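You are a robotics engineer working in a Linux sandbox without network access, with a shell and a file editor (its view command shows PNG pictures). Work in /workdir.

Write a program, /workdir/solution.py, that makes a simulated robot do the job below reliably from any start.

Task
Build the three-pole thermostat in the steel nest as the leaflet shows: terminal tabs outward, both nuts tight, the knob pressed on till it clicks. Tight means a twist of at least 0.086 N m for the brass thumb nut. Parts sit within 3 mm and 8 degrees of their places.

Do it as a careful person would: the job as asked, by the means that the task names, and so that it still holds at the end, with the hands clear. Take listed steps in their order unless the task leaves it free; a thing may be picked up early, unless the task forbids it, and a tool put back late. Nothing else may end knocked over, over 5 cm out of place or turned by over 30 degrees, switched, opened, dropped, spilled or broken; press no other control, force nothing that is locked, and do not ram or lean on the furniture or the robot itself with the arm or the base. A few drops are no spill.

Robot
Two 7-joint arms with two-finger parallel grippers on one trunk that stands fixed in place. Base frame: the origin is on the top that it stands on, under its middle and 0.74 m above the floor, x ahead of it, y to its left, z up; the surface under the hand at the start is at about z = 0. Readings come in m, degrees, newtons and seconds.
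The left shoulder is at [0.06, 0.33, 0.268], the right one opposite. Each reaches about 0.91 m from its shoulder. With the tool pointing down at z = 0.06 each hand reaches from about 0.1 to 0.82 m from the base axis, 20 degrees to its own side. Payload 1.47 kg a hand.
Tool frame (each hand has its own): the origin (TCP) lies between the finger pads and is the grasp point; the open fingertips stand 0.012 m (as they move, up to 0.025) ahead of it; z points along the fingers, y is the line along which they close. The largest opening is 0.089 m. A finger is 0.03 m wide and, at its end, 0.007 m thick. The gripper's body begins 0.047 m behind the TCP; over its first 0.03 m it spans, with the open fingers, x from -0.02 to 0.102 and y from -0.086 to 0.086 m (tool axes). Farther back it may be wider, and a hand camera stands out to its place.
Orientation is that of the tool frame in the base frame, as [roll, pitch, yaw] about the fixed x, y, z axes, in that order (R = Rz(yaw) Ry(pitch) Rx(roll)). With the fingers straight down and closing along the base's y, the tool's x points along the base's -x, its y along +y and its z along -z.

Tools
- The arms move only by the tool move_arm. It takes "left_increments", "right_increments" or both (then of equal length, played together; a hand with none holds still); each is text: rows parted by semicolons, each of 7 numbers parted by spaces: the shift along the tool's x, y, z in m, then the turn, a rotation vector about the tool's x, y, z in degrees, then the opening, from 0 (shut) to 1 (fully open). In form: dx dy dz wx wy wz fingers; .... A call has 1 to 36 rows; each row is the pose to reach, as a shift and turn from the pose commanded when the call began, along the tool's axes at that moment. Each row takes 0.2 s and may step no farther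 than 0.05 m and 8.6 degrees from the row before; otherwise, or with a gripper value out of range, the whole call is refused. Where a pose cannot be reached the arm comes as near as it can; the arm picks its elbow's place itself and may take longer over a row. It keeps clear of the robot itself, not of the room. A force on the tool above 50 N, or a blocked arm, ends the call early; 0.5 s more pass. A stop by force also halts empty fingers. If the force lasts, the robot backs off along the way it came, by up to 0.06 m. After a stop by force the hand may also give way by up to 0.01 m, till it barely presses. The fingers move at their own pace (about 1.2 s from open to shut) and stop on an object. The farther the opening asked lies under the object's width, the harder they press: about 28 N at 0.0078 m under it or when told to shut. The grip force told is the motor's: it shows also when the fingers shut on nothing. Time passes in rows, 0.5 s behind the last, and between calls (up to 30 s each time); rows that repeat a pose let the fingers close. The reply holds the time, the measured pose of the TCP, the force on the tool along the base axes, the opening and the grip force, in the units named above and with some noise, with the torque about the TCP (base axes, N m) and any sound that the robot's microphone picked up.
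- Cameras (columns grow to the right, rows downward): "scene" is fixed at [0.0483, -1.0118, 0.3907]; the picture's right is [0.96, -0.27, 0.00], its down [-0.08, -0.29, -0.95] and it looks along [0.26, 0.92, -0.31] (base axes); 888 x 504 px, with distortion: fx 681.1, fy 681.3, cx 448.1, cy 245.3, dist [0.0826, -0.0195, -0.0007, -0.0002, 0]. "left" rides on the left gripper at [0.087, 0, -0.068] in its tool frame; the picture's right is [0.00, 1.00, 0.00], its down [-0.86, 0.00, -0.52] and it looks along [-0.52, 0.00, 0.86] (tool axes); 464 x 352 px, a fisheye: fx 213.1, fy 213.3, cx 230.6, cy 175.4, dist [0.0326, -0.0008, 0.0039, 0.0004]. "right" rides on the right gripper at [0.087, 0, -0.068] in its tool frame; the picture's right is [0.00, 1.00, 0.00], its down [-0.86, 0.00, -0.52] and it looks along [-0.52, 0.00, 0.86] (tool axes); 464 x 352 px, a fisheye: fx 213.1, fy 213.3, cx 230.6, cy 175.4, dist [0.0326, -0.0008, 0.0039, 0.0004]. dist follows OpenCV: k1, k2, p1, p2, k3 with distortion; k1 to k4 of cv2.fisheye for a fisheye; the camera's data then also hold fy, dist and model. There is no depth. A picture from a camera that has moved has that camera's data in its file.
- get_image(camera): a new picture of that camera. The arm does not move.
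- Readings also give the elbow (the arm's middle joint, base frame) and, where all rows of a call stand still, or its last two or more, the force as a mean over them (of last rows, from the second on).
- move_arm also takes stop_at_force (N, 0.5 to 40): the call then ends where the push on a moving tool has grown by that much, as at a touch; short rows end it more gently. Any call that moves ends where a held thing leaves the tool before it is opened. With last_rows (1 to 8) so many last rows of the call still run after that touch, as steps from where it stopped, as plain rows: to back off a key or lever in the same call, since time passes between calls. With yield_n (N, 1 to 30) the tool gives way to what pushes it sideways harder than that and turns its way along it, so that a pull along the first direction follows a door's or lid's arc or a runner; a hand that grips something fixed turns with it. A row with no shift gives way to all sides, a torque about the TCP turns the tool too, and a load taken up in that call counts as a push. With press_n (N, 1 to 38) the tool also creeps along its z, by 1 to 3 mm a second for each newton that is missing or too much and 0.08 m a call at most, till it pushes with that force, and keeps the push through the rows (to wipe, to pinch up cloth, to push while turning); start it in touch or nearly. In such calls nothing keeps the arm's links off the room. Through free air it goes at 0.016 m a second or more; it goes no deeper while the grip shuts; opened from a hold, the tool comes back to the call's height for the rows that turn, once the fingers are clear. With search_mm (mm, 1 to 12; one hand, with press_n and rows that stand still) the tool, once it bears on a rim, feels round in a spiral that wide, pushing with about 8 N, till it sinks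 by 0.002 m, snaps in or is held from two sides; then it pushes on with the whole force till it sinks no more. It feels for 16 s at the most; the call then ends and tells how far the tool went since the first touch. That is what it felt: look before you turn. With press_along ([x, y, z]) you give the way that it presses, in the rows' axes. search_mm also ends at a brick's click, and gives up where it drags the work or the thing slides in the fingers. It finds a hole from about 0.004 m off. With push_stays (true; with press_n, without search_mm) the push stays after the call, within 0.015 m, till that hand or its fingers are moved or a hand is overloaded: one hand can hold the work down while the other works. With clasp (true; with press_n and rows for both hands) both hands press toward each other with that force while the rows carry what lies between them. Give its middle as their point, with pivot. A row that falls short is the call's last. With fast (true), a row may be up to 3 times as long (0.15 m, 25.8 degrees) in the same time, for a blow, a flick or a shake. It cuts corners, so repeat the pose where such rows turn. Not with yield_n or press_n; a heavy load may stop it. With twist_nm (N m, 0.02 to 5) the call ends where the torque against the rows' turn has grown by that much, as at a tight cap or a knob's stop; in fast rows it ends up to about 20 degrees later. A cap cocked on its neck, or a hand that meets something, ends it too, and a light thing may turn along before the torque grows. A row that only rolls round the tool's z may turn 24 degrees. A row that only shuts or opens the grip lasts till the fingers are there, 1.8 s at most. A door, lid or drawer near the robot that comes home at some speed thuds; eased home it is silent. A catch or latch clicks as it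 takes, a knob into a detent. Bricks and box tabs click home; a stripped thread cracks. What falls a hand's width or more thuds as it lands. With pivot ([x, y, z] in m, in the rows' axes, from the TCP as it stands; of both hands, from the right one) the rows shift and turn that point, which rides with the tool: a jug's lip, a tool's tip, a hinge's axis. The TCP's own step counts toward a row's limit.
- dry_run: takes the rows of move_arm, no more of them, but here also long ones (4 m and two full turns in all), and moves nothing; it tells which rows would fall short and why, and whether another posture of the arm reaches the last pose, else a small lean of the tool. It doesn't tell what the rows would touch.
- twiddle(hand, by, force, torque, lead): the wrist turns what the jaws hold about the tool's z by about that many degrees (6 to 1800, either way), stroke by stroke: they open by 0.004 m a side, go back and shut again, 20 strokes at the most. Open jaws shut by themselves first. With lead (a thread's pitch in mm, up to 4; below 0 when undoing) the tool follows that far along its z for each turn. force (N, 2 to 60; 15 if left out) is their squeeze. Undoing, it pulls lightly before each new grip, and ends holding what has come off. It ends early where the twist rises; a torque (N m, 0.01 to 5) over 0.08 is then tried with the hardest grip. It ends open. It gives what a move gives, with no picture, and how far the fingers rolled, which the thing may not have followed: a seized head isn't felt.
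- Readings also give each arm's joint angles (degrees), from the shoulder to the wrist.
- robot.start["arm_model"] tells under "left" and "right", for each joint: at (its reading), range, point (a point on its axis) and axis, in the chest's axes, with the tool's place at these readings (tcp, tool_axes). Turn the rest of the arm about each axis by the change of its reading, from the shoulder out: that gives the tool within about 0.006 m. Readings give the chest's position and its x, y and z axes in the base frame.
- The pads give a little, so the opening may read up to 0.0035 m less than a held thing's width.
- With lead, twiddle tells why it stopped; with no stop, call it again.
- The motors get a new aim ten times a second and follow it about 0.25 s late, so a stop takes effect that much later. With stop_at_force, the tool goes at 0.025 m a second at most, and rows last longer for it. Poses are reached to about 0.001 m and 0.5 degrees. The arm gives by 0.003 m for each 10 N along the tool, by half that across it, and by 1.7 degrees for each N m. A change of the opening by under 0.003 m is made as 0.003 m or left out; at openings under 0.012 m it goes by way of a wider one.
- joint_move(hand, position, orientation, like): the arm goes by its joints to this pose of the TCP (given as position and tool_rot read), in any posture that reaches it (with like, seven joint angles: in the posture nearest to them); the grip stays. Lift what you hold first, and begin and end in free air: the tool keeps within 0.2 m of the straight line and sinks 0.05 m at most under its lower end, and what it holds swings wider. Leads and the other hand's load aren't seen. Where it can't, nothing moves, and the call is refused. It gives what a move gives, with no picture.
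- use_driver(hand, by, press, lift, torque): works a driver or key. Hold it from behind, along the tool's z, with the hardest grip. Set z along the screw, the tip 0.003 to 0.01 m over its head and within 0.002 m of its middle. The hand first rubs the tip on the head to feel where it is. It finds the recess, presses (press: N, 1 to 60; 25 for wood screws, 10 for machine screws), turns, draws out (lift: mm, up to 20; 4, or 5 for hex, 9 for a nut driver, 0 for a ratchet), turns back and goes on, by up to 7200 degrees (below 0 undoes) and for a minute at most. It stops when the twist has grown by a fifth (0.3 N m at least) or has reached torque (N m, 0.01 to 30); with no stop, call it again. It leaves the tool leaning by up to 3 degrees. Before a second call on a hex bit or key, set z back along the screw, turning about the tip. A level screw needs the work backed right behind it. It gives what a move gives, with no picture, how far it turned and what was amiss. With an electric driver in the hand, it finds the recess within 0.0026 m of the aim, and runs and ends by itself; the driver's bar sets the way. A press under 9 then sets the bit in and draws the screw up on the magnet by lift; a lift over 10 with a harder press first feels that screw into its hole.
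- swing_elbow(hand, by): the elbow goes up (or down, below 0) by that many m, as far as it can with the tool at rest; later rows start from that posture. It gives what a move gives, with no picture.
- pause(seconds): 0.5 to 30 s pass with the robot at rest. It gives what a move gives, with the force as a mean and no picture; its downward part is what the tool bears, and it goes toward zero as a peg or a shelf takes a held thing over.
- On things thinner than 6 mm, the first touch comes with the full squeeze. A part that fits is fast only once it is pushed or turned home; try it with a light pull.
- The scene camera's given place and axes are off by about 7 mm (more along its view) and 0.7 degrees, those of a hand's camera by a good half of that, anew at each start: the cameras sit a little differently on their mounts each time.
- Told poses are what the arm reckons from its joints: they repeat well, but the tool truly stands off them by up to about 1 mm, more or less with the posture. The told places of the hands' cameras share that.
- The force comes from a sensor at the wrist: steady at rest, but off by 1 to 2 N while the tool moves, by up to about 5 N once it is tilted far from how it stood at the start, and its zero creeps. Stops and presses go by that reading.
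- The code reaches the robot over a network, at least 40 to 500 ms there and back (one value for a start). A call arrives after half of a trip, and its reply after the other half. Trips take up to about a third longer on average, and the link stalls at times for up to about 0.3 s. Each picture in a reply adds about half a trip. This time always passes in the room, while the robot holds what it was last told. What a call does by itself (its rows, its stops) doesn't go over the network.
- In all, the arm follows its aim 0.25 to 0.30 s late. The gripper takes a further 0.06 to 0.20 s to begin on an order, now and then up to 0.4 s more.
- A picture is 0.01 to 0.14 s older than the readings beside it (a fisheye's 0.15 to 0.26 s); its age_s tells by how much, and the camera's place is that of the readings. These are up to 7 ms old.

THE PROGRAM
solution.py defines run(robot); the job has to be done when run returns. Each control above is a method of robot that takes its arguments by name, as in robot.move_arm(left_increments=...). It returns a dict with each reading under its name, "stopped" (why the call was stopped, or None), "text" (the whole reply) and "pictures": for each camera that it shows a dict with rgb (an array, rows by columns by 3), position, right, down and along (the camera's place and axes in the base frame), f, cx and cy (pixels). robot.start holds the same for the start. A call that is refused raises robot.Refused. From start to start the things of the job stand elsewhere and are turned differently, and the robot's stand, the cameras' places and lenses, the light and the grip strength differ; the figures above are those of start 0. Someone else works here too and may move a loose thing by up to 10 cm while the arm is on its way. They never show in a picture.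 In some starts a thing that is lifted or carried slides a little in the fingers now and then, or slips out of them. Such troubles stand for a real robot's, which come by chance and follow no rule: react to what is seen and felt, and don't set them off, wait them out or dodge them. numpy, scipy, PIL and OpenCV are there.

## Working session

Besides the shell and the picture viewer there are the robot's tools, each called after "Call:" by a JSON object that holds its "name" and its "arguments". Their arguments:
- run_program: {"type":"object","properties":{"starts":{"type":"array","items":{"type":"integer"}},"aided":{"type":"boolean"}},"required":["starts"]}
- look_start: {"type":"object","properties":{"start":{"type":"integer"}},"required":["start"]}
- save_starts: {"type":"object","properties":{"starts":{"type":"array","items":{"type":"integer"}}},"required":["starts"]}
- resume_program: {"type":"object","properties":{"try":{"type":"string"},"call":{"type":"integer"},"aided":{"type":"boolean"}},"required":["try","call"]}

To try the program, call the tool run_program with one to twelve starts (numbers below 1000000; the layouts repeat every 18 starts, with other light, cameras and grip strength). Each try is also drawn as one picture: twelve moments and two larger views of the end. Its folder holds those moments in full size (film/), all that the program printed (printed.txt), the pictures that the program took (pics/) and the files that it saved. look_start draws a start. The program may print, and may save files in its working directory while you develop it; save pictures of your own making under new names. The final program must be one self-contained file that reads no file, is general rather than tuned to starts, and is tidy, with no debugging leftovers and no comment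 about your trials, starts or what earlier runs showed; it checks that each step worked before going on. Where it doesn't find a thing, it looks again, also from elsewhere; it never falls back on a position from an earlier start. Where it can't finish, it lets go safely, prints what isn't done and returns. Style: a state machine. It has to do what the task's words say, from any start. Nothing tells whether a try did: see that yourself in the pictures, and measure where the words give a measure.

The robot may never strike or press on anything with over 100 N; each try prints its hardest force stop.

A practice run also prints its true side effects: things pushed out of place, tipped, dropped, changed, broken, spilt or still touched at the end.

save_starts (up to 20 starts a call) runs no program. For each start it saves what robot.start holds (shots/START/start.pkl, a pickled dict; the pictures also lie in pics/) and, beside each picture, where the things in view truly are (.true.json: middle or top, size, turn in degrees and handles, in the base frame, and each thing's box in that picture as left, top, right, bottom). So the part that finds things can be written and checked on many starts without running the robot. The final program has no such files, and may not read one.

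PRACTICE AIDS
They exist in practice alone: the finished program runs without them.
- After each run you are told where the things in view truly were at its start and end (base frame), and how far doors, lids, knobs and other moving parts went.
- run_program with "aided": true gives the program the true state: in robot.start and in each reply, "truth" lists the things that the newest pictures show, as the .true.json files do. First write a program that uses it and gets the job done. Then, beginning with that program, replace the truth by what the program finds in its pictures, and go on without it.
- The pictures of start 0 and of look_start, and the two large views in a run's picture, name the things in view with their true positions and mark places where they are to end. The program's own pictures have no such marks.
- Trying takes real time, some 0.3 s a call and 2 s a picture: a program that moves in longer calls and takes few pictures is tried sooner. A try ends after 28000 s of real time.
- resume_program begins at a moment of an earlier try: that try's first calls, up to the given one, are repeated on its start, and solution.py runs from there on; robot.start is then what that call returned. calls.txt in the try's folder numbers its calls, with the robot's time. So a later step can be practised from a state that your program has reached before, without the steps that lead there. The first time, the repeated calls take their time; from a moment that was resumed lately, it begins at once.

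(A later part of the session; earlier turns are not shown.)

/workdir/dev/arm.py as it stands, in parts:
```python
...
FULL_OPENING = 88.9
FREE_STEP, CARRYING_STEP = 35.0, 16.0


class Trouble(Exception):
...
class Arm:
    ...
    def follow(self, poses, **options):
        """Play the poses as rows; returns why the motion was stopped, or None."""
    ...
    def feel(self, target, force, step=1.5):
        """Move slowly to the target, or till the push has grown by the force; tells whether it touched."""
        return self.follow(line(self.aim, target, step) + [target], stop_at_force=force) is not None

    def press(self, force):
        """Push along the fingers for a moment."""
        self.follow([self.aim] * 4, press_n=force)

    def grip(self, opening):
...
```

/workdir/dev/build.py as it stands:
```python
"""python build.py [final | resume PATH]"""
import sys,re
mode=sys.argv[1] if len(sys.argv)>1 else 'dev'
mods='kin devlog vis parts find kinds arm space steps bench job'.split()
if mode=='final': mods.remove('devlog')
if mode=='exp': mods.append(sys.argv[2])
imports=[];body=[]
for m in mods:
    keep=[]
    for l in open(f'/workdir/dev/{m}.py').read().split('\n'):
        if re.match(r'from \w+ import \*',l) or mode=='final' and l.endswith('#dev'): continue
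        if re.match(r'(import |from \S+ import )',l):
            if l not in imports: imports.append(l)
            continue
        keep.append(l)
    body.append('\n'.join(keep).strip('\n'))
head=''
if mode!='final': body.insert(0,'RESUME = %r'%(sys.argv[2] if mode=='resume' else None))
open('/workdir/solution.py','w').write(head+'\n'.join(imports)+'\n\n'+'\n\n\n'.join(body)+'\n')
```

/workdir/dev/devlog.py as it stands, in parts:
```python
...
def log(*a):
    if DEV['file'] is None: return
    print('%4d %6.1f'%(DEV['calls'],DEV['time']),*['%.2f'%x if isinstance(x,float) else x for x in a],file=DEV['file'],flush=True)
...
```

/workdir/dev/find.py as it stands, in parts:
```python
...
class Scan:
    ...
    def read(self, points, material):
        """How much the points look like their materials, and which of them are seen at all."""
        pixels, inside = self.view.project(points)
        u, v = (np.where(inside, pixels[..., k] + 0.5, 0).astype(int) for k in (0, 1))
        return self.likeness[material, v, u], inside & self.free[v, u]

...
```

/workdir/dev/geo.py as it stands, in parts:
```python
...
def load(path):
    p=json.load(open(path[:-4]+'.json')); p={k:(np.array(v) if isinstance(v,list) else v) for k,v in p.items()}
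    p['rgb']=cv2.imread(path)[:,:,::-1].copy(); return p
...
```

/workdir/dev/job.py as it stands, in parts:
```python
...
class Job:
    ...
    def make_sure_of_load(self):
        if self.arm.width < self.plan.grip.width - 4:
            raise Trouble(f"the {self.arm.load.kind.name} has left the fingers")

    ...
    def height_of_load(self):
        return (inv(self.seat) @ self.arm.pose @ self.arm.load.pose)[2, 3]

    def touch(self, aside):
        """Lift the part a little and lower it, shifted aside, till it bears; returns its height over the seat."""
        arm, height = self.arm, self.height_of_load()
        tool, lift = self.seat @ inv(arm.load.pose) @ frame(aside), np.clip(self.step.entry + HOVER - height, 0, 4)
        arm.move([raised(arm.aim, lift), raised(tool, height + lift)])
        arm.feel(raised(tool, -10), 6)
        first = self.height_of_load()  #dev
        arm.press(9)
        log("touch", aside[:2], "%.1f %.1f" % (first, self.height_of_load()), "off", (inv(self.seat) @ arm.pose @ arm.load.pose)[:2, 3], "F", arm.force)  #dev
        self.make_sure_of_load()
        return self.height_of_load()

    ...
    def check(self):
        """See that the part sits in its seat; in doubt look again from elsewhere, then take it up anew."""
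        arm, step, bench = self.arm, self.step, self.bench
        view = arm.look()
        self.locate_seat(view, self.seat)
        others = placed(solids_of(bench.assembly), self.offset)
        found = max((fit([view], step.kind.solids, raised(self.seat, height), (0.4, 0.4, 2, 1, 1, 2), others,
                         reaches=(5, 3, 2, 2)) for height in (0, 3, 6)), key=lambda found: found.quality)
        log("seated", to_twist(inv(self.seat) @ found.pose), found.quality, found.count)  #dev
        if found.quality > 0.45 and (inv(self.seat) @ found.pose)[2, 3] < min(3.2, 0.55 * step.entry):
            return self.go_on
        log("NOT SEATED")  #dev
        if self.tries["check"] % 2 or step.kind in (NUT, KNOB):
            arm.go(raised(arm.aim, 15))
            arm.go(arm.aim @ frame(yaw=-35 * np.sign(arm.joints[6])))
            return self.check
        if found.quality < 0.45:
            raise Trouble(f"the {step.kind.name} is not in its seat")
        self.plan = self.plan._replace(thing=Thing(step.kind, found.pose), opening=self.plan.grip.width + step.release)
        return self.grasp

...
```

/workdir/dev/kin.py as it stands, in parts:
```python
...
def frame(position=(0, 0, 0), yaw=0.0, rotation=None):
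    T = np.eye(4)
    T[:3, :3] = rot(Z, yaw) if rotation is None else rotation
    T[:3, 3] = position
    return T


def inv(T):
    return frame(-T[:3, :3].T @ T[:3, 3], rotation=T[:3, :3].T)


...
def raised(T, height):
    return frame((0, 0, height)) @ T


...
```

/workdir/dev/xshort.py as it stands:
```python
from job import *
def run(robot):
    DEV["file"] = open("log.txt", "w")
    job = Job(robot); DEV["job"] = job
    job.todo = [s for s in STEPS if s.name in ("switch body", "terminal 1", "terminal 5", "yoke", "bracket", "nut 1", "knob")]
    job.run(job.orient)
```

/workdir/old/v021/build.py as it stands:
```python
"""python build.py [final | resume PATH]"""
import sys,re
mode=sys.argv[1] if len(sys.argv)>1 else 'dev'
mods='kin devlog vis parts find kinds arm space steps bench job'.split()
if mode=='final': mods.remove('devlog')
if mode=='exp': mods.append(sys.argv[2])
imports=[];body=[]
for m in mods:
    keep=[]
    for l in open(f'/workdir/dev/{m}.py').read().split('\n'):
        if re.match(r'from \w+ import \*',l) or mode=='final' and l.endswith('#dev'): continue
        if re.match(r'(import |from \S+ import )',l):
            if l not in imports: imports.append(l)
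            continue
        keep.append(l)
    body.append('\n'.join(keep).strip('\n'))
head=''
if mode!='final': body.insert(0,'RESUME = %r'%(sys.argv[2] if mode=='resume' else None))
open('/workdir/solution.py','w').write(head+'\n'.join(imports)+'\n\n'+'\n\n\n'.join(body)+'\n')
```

Call:
{"name": "run_program", "arguments": {"starts": [0,7], "aided": true}}

```text
start 0: the program ran to its end; ended at 565 s after 206 calls; force stops 0; side effects: none; picture: runs/022_start0/film.png
truly, at the start (base frame, m): ceramic switch body middle [0.222, 0.233, 0.036], turned -124.0 degrees; brass terminal middle [0.195, 0.076, 0.013], turned -107.0 degrees; brass terminal middle [0.185, 0.032, 0.013], turned -102.0 degrees; brass terminal middle [0.176, -0.011, 0.013], turned -97.0 degrees; brass terminal middle [0.24, 0.065, 0.013], turned -107.0 degrees; brass terminal middle [0.23, 0.022, 0.013], turned -102.0 degrees; brass terminal middle [0.221, -0.021, 0.013], turned -97.0 degrees; contact bridge middle [0.404, 0.064, 0.02], turned -59.0 degrees; contact bridge middle [0.425, 0.025, 0.02], turned -63.0 degrees; contact bridge middle [0.445, -0.013, 0.02], turned -67.0 degrees; pusher yoke middle [0.222, -0.238, 0.005], turned 136.0 degrees; sensor capsule middle [0.492, -0.486, 0.008], turned -2.0 degrees; spindle bracket middle [0.331, -0.487, 0.016], turned -163.0 degrees; brass thumb nut middle [0.334, -0.254, 0.005], turned 84.0 degrees; brass thumb nut middle [0.395, -0.363, 0.005], turned 162.0 degrees; dial knob middle [0.413, -0.23, 0.01], turned 33.0 degrees
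truly, at the end (base frame, m): ceramic switch body middle [0.331, -0.15, 0.048], turned 90.0 degrees; brass terminal middle [0.195, 0.076, 0.013], turned -107.0 degrees; brass terminal middle [0.185, 0.032, 0.013], turned -102.0 degrees; brass terminal middle [0.355, -0.15, 0.029], turned 90.0 degrees; brass terminal middle [0.23, 0.022, 0.013], turned -102.0 degrees; brass terminal middle [0.221, -0.021, 0.013], turned -97.0 degrees; contact bridge middle [0.404, 0.064, 0.02], turned -59.0 degrees; contact bridge middle [0.425, 0.025, 0.02], turned -63.0 degrees; contact bridge middle [0.445, -0.013, 0.02], turned -67.0 degrees; pusher yoke middle [0.331, -0.15, 0.032], turned -90.0 degrees; sensor capsule middle [0.492, -0.486, 0.008], turned -2.0 degrees; spindle bracket middle [0.331, -0.487, 0.016], turned -163.0 degrees; brass thumb nut middle [0.334, -0.254, 0.005], turned 84.0 degrees; brass thumb nut middle [0.395, -0.363, 0.005], turned 162.0 degrees; dial knob middle [0.413, -0.23, 0.01], turned 33.0 degrees
check: the yoke is not in its seat
search: no free way for the right hand
Not done: yoke, bracket, nut 1, knob

start 7: the program ran to its end; ended at 465 s after 202 calls; force stops 0; side effects: none; picture: runs/022_start7/film.png
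truly, at the start (base frame, m): ceramic switch body middle [0.269, 0.3, 0.036], turned -129.0 degrees; brass terminal middle [0.209, 0.113, 0.013], turned -94.0 degrees; brass terminal middle [0.209, 0.069, 0.013], turned -89.0 degrees; brass terminal middle [0.209, 0.024, 0.013], turned -84.0 degrees; brass terminal middle [0.255, 0.114, 0.013], turned -94.0 degrees; brass terminal middle [0.255, 0.069, 0.013], turned -89.0 degrees; brass terminal middle [0.255, 0.025, 0.013], turned -84.0 degrees; contact bridge middle [0.435, 0.144, 0.02], turned -112.0 degrees; contact bridge middle [0.416, 0.104, 0.02], turned -116.0 degrees; contact bridge middle [0.397, 0.064, 0.02], turned -120.0 degrees; pusher yoke middle [0.198, -0.129, 0.005], turned 25.0 degrees; sensor capsule middle [0.446, -0.113, 0.008], turned -22.0 degrees; spindle bracket middle [0.292, -0.257, 0.016], turned 87.0 degrees; brass thumb nut middle [0.305, -0.416, 0.005], turned 156.0 degrees; brass thumb nut middle [0.447, -0.429, 0.005], turned -69.0 degrees; dial knob middle [0.386, -0.277, 0.01], turned -109.0 degrees
truly, at the end (base frame, m): ceramic switch body middle [0.331, -0.1, 0.048], turned -90.0 degrees; brass terminal middle [0.209, 0.113, 0.013], turned -94.0 degrees; brass terminal middle [0.209, 0.069, 0.013], turned -89.0 degrees; brass terminal middle [0.354, -0.082, 0.029], turned 85.0 degrees; brass terminal middle [0.255, 0.114, 0.013], turned -94.0 degrees; brass terminal middle [0.355, -0.101, 0.029], turned 90.0 degrees; brass terminal middle [0.255, 0.025, 0.013], turned -84.0 degrees; contact bridge middle [0.435, 0.144, 0.02], turned -112.0 degrees; contact bridge middle [0.416, 0.104, 0.02], turned -116.0 degrees; contact bridge middle [0.397, 0.064, 0.02], turned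 -120.0 degrees; pusher yoke middle [0.331, -0.101, 0.032], turned 90.0 degrees; sensor capsule middle [0.446, -0.113, 0.008], turned -22.0 degrees; spindle bracket middle [0.292, -0.257, 0.016], turned 87.0 degrees; brass thumb nut middle [0.305, -0.416, 0.005], turned 156.0 degrees; brass thumb nut middle [0.447, -0.429, 0.005], turned -69.0 degrees; dial knob middle [0.386, -0.277, 0.01], turned -109.0 degrees
check: the yoke is not in its seat
Not done: yoke, bracket, nut 1, knob
```

```bash
cd /workdir; grep -h -E "touch |== insert|seated|true load" runs/022_start*/log.txt | grep -v "~" | cut -c12-150 | head -70; grep -h "press_n" runs/022_start0/log.txt | head -2 | cut -c1-500;  grep -h "row's line" runs/022_start0/log.txt | head -1 | cut -c1-500
```

```text
 true load off [-1.49  0.6  -0.1 ] yaw 0.00 h 72.00
 == insert switch body
 touch [0. 0.] -0.1 -0.4 off [0.39 0.22] F [-1.3  3.7  6.2]
 seated [ 0.39  0.46  0.05  0.28 -0.09  0.26] 0.97 503
 true load off [-0.9   0.42  0.1 ] yaw 0.90 h 18.00
 == insert terminal 1
 touch [0. 3.] 6.5 6.5 off [-1.01 -3.64] F [-1.3  1.6  8.5]
 touch [0. 0.] -0.2 0.1 off [-0.56 -0.47] F [-2.8  3.3  9.5]
 seated [ 0.28  0.19  1.2  -0.08  0.3   1.1 ] 0.83 50
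 true load off [-1.1  0.1 -0.6] yaw -0.20 h 19.00
 == insert terminal 5
 touch [0. 3.] 7.7 7.5 off [-0.31  2.02] F [-1.3  2.   9.4]
 touch [0. 0.] 4.6 3.7 off [-0.51  0.07] F [-2.3  1.6  8.2]
 seated [ 0.06 -0.15  0.58  0.66  0.27 -2.23] 0.88 37
 true load off [-0.2   0.96 -0.89] yaw -0.10 h 9.00
 == insert yoke
 touch [0. 0.] -10.3 -15.3 off [-0.34  0.82] F [-5.3 -3.5 11.3]
 seated [ -0.65   0.71 -14.42  -0.73  -0.27   0.2 ] 0.39 73
 seated [ 0.06  0.28  3.42 -0.42 -0.26  0.69] 0.28 42
 true load off [-0.18  0.27 -0.4 ] yaw -0.20 h 73.00
 == insert switch body
 touch [0. 0.] 0.3 -0.2 off [-0.48 -0.36] F [-1.8  5.3  8.8]
 seated [-0.22 -0.43 -0.07 -0.21 -0.26  0.13] 0.97 459
 true load off [-0.06 -0.28 -0.31] yaw 0.20 h 19.00
 == insert terminal 1
 touch [0. 3.] 6.6 6.5 off [-1.07 -3.95] F [-2.   2.5  9.6]
 touch [0. 0.] 0.0 -0.0 off [-0.39 -0.17] F [-3.1  4.1 10.5]
 seated [0.31 0.06 1.33 0.08 0.41 1.39] 0.85 46
 true load off [-0.35  0.35  0.29] yaw -0.10 h 18.00
 == insert terminal 5
 touch [0. 3.] 7.1 7.0 off [-0.88  2.3 ] F [-0.6  3.   9. ]
 touch [0. 0.] 4.7 4.2 off [-0.39 -0.24] F [-1.9  3.6  9. ]
 seated [-0.25 -0.01  0.65 -0.03 -0.43 -2.03] 0.93 40
 true load off [-0.27  0.7   0.11] yaw -0.00 h 10.00
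 == insert yoke
 touch [0. 0.] -10.2 -14.3 off [-0.39 -0.48] F [-3.3  4.9 10. ]
 seated [ 0.03  1.31  2.32 -1.46  0.27 -0.88] 0.25 46
 seated [ 0.11  0.01  4.99  0.17 -0.55  0.11] 0.36 53
  50  147.1       ~ move_arm {'press_n': 9} z 39.9 F [-1.3, 3.7, 6.2] w 54.0 []
  69  193.4       ~ move_arm {'press_n': 9} z 61.6 F [-1.3, 1.6, 8.5] w 10.0 []
  49  145.2       ~ move_arm {'stop_at_force': 6} z 40.2 F [-0.1, 0.1, -1.1] w 54.0 ["stopped in row 17 (left hand): the force on the tool changed by as much as was asked; the commanded pose now lies on the row's line, as far along as the tool got"]
```

```bash
cd /workdir/dev; sed -i 's/"terminal 1", "terminal 5", "yoke"/"bridge 1", "yoke"/' xshort.py; python - <<'E'
s=open('job.py').read()
s=s.replace('''        arm.feel(raised(tool, -10), 6)
        first = self.height_of_load()  #dev
        arm.press(9)
''','''        log("lifted to %.1f for %.1f" % (self.height_of_load(), height + lift), arm.force)  #dev
        arm.feel(raised(tool, -10), 6)
        first = self.height_of_load()  #dev
        arm.press(8)
        log("pressed %.1f" % self.height_of_load(), arm.force); arm.follow([arm.aim] * 2)  #dev
''')
open('job.py','w').write(s)
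E
python build.py exp xshort
```

```text
(no output)
```

Call:
{"name": "run_program", "arguments": {"starts": [0,7], "aided": true}}

```text
start 0: the program ran to its end; ended at 597 s after 180 calls; force stops 0; side effects: none; picture: runs/023_start0/film.png
truly, at the start (base frame, m): ceramic switch body middle [0.222, 0.233, 0.036], turned -124.0 degrees; brass terminal middle [0.195, 0.076, 0.013], turned -107.0 degrees; brass terminal middle [0.185, 0.032, 0.013], turned -102.0 degrees; brass terminal middle [0.176, -0.011, 0.013], turned -97.0 degrees; brass terminal middle [0.24, 0.065, 0.013], turned -107.0 degrees; brass terminal middle [0.23, 0.022, 0.013], turned -102.0 degrees; brass terminal middle [0.221, -0.021, 0.013], turned -97.0 degrees; contact bridge middle [0.404, 0.064, 0.02], turned -59.0 degrees; contact bridge middle [0.425, 0.025, 0.02], turned -63.0 degrees; contact bridge middle [0.445, -0.013, 0.02], turned -67.0 degrees; pusher yoke middle [0.222, -0.238, 0.005], turned 136.0 degrees; sensor capsule middle [0.492, -0.486, 0.008], turned -2.0 degrees; spindle bracket middle [0.331, -0.487, 0.016], turned -163.0 degrees; brass thumb nut middle [0.334, -0.254, 0.005], turned 84.0 degrees; brass thumb nut middle [0.395, -0.363, 0.005], turned 162.0 degrees; dial knob middle [0.413, -0.23, 0.01], turned 33.0 degrees
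truly, at the end (base frame, m): ceramic switch body middle [0.33, -0.15, 0.048], turned 90.0 degrees; brass terminal middle [0.195, 0.076, 0.013], turned -107.0 degrees; brass terminal middle [0.185, 0.032, 0.013], turned -102.0 degrees; brass terminal middle [0.176, -0.011, 0.013], turned -97.0 degrees; brass terminal middle [0.24, 0.065, 0.013], turned -107.0 degrees; brass terminal middle [0.23, 0.022, 0.013], turned -102.0 degrees; brass terminal middle [0.221, -0.021, 0.013], turned -97.0 degrees; contact bridge middle [0.404, 0.064, 0.02], turned -59.0 degrees; contact bridge middle [0.425, 0.025, 0.02], turned -63.0 degrees; contact bridge middle [0.33, -0.15, 0.036], turned -90.0 degrees; pusher yoke middle [0.33, -0.15, 0.045], turned -90.0 degrees; sensor capsule middle [0.492, -0.486, 0.008], turned -2.0 degrees; spindle bracket middle [0.329, -0.151, 0.084], turned -91.0 degrees; brass thumb nut middle [0.334, -0.254, 0.005], turned 84.0 degrees; brass thumb nut middle [0.33, -0.185, 0.081], turned -174.0 degrees; dial knob middle [0.329, -0.151, 0.098], turned 3.0 degrees
The thermostat is built.

start 7: the program ran to its end; ended at 509 s after 173 calls; force stops 0; side effects: none; picture: runs/023_start7/film.png
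truly, at the start (base frame, m): ceramic switch body middle [0.269, 0.3, 0.036], turned -129.0 degrees; brass terminal middle [0.209, 0.113, 0.013], turned -94.0 degrees; brass terminal middle [0.209, 0.069, 0.013], turned -89.0 degrees; brass terminal middle [0.209, 0.024, 0.013], turned -84.0 degrees; brass terminal middle [0.255, 0.114, 0.013], turned -94.0 degrees; brass terminal middle [0.255, 0.069, 0.013], turned -89.0 degrees; brass terminal middle [0.255, 0.025, 0.013], turned -84.0 degrees; contact bridge middle [0.435, 0.144, 0.02], turned -112.0 degrees; contact bridge middle [0.416, 0.104, 0.02], turned -116.0 degrees; contact bridge middle [0.397, 0.064, 0.02], turned -120.0 degrees; pusher yoke middle [0.198, -0.129, 0.005], turned 25.0 degrees; sensor capsule middle [0.446, -0.113, 0.008], turned -22.0 degrees; spindle bracket middle [0.292, -0.257, 0.016], turned 87.0 degrees; brass thumb nut middle [0.305, -0.416, 0.005], turned 156.0 degrees; brass thumb nut middle [0.447, -0.429, 0.005], turned -69.0 degrees; dial knob middle [0.386, -0.277, 0.01], turned -109.0 degrees
truly, at the end (base frame, m): ceramic switch body middle [0.33, -0.1, 0.048], turned -90.0 degrees; brass terminal middle [0.209, 0.113, 0.013], turned -94.0 degrees; brass terminal middle [0.209, 0.069, 0.013], turned -89.0 degrees; brass terminal middle [0.209, 0.024, 0.013], turned -84.0 degrees; brass terminal middle [0.255, 0.114, 0.013], turned -94.0 degrees; brass terminal middle [0.255, 0.069, 0.013], turned -89.0 degrees; brass terminal middle [0.255, 0.025, 0.013], turned -84.0 degrees; contact bridge middle [0.435, 0.144, 0.02], turned -112.0 degrees; contact bridge middle [0.416, 0.104, 0.02], turned -116.0 degrees; pusher yoke middle [0.329, -0.101, 0.045], turned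 90.0 degrees; sensor capsule middle [0.446, -0.113, 0.008], turned -22.0 degrees; spindle bracket middle [0.33, -0.101, 0.084], turned 90.0 degrees; brass thumb nut middle [0.305, -0.416, 0.005], turned 156.0 degrees; brass thumb nut middle [0.33, -0.135, 0.081], turned 42.0 degrees; dial knob middle [0.33, -0.101, 0.098], turned -107.0 degrees
The thermostat is built.
```

```bash
cd /workdir; grep -h -E "touch |== insert|seated|lifted|pressed|rolled|push " runs/023_start*/log.txt | grep -v "~" | cut -c12-150 | head -90
```

```text
 == insert switch body
 lifted to 18.9 for 19.0 [-0.3 -0.1 -1.6]
 pressed 0.4 [0.7 1.4 6.2]
 touch [0. 0.] 0.9 0.4 off [1.05 0.96] F [-1.1  2.5  6.8]
 seated [ 0.3   0.57 -0.45  0.28 -0.09  0.01] 0.95 474
 == insert bridge 1
 lifted to 19.6 for 19.7 [ 0.1  0.2 -0.1]
 pressed 7.6 [-0.5  2.7  8.7]
 touch [0. 3.] 7.6 7.6 off [-0.79  2.11] F [-0.4  2.2  8.6]
 lifted to 5.9 for 11.0 [ 0.  -0.4 -0.2]
 pressed 0.2 [-2.5  2.4  8.6]
 touch [0. 0.] 0.2 0.2 off [-0.65 -0.6 ] F [-2.5  2.4  8.6]
 seated [-0.24 -0.42  0.33  0.83 -0.4   0.14] 0.78 69
 == insert yoke
 lifted to 44.6 for 45.0 [-0.5 -0.1 -0.2]
 pressed -10.7 [-1.  -0.9  6.6]
 touch [0. 0.] -10.0 -10.7 off [-0.25  0.67] F [-1.  -0.9  6.5]
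 seated [-0.73  0.24 -9.76 -0.26  0.34  0.3 ] 0.94 173
 == insert bracket
 lifted to 22.0 for 22.4 [-0.3 -0.6 -0.9]
 pressed -0.1 [-2.9 -1.5  6.9]
 touch [0. 0.] -0.0 -0.1 off [ 0.74 -0.73] F [-2.8 -1.4  6.8]
 seated [ 0.75 -0.34  0.28  0.04 -0.11 -0.25] 0.95 146
 == insert nut 1
 lifted to 19.7 for 20.2 [-0.4 -0.3 -0.2]
 pressed 7.6 [-1.1 -0.5  6. ]
 touch [0. 3.] 8.0 7.6 off [ 3.77 -1.26] F [-0.9 -0.4  5.8]
 lifted to 9.0 for 12.0 [-0.1 -0.1 -0.4]
 pressed 5.3 [-4.1 -1.9  7.9]
 touch [0. 0.] 5.3 5.3 off [0.69 0.35] F [-4.2 -1.7  7.9]
 rolled 2174.00 height 1.06
 seated [ 0.52 -0.09  0.11  0.01 -0.43  0.01] 0.95 60
 == insert knob
 lifted to 23.9 for 24.0 [-0.3 -0.1 -0.6]
 pressed 1.5 [-4.4 -2.9  9.4]
 touch [0. 0.] 11.0 1.5 off [0.31 0.7 ] F [-4.2 -2.7  9.2]
 push 12 [-3.  -0.6  8.8] [1.12 0.33 1.28]
 push 21 [-4.9 -4.  17.6] [1.52 0.73 1.18]
 push 29 [-7.2 -4.  26.9] [1.42 0.73 1.08]
 push 36 [-5.2 -5.2 31.5] [1.32 0.73 0.98]
 push 42 [-5.1 -2.9 36.7] [ 0.72  0.53 -0.02]
 seated [-0.22  0.41 -0.22 -0.99 -0.59 -0.01] 0.99 88
 == insert switch body
 lifted to 18.9 for 19.0 [ 0.3  0.1 -1.7]
 pressed -0.0 [-1.7  3.5  5.5]
 touch [0. 0.] 0.1 -0.0 off [-0.5  -0.74] F [-3.7  5.9  7.8]
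 seated [-0.32 -0.59  0.18 -0.13 -0.26  0.11] 0.98 461
 == insert bridge 1
 lifted to 19.5 for 19.5 [0.1 0.3 0. ]
 pressed 7.2 [-1.2  2.5  9. ]
 touch [0. 3.] 7.3 7.2 off [-0.34  2.19] F [-1.2  2.5  9.1]
 lifted to 6.1 for 11.0 [0.7 0.1 0.5]
 pressed 0.3 [-1.5  2.   7.3]
 touch [0. 0.] 0.4 0.0 off [-0.33 -0.53] F [-1.5  1.8  7.2]
 seated [ 0.01 -0.08 -0.18  0.84  0.04  0.92] 0.80 61
 == insert yoke
 lifted to 45.2 for 45.3 [ 0.2  0.4 -0.3]
 pressed -10.2 [-2.6  4.1  8.2]
 touch [0. 0.] -9.7 -10.5 off [-0.62 -0.31] F [-2.5  4.   8. ]
 seated [ -0.53  -0.28 -10.16  -0.09   0.27  -0.54] 0.99 172
 == insert bracket
 lifted to 22.2 for 22.0 [ 0.2  0.  -0.9]
 pressed 0.1 [-2.1  3.8  8.1]
 touch [0. 0.] 0.2 0.1 off [-0.51 -0.56] F [-2.1  3.4  8. ]
 seated [-0.11 -0.15  0.61  0.16  0.45  0.43] 0.96 137
 == insert nut 1
 lifted to 20.7 for 20.9 [-0.1  0.1  1. ]
 pressed 8.3 [-2.7 -1.5  8.3]
 touch [0. 3.] 8.3 8.3 off [-1.67 -3.08] F [-2.6 -1.6  8.2]
 lifted to 8.4 for 12.0 [-0.1  0.2  0.5]
 pressed 4.7 [-3.6 -1.9  8.4]
 touch [0. 0.] 4.7 4.7 off [0.5  0.16] F [-3.6 -1.9  8.5]
 rolled 2166.00 height 0.49
 seated [ 0.02  0.41  0.85 -0.52 -0.03  0.  ] 0.94 65
 == insert knob
 lifted to 24.8 for 24.5 [0.5 0.5 0.8]
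 pressed 11.1 [-2.7 -2.1  7.7]
 touch [0. 0.] 11.1 11.1 off [0.58 0.62] F [-2.2 -1.9  7.5]
 lifted to 12.0 for 15.1 [-0.2  0.2  0.5]
 pressed 1.8 [-2.4  1.   7.2]
 touch [1.1 0. ] 1.9 1.8 off [ 0.38 -0.38] F [-2.1  0.7  7.2]
 push 12 [-1.7  0.2  8.2] [0.52 0.69 1.55]
 push 21 [-3.4 -4.9 19.1] [0.82 1.19 1.35]
 push 29 [-6.1 -3.2 26.3] [1.02 1.19 1.25]
 push 36 [-4.5 -3.9 30.9] [0.92 1.29 1.25]
 push 42 [-5.4 -3.4 35.9] [0.72 0.89 0.45]
 seated [ 0.07 -0.17  0.21 -0.39  0.34 -0.01] 0.96 90
```

```bash
cd /workdir/dev; python - <<'E'
s=open('job.py').read()
s=s.replace('''        log("lifted to %.1f for %.1f" % (self.height_of_load(), height + lift), arm.force)  #dev
        arm.feel(raised(tool, -10), 6)
        first = self.height_of_load()  #dev
        arm.press(8)
        log("pressed %.1f" % self.height_of_load(), arm.force); arm.follow([arm.aim] * 2)  #dev
        log("touch", aside[:2], "%.1f %.1f" % (first, self.height_of_load()), "off", (inv(self.seat) @ arm.pose @ arm.load.pose)[:2, 3], "F", arm.force)  #dev
        self.make_sure_of_load()
        return self.height_of_load()
''','''        lifted = self.height_of_load() - height  #dev
        arm.feel(raised(tool, -10), 6)
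        first = self.height_of_load()  #dev
        height = (inv(self.seat) @ arm.press(8) @ arm.load.pose)[2, 3]
        log("touch", aside[:2], "lift %.1f: %.1f %.1f %.1f" % (lifted, first, height, self.height_of_load()), "off", (inv(self.seat) @ arm.pose @ arm.load.pose)[:2, 3], "F", arm.force)  #dev
        self.make_sure_of_load()
        return height
''')
s=s.replace("(inv(self.seat) @ found.pose)[2, 3] < min(3.2","abs((inv(self.seat) @ found.pose)[2, 3]) < min(3.2")
open('job.py','w').write(s)
a=open('arm.py').read()
a=a.replace('''        """Push along the fingers for a moment."""
        self.follow([self.aim] * 4, press_n=force)
''','''        """Push along the fingers for a moment and ease off again; returns the pose under the push."""
        self.follow([self.aim] * 4, press_n=force)
        pushed, eased = self.pose, self.aim
        self.aim = eased @ frame(GIVE * force * Z)
        self.follow([eased] * 2)
        return pushed
''')
a=a.replace("FREE_STEP, CARRYING_STEP = 35.0, 16.0\n","FREE_STEP, CARRYING_STEP = 35.0, 16.0\nGIVE = 0.37\n")
open('arm.py','w').write(a)
E
python build.py
```

```text
(no output)
```

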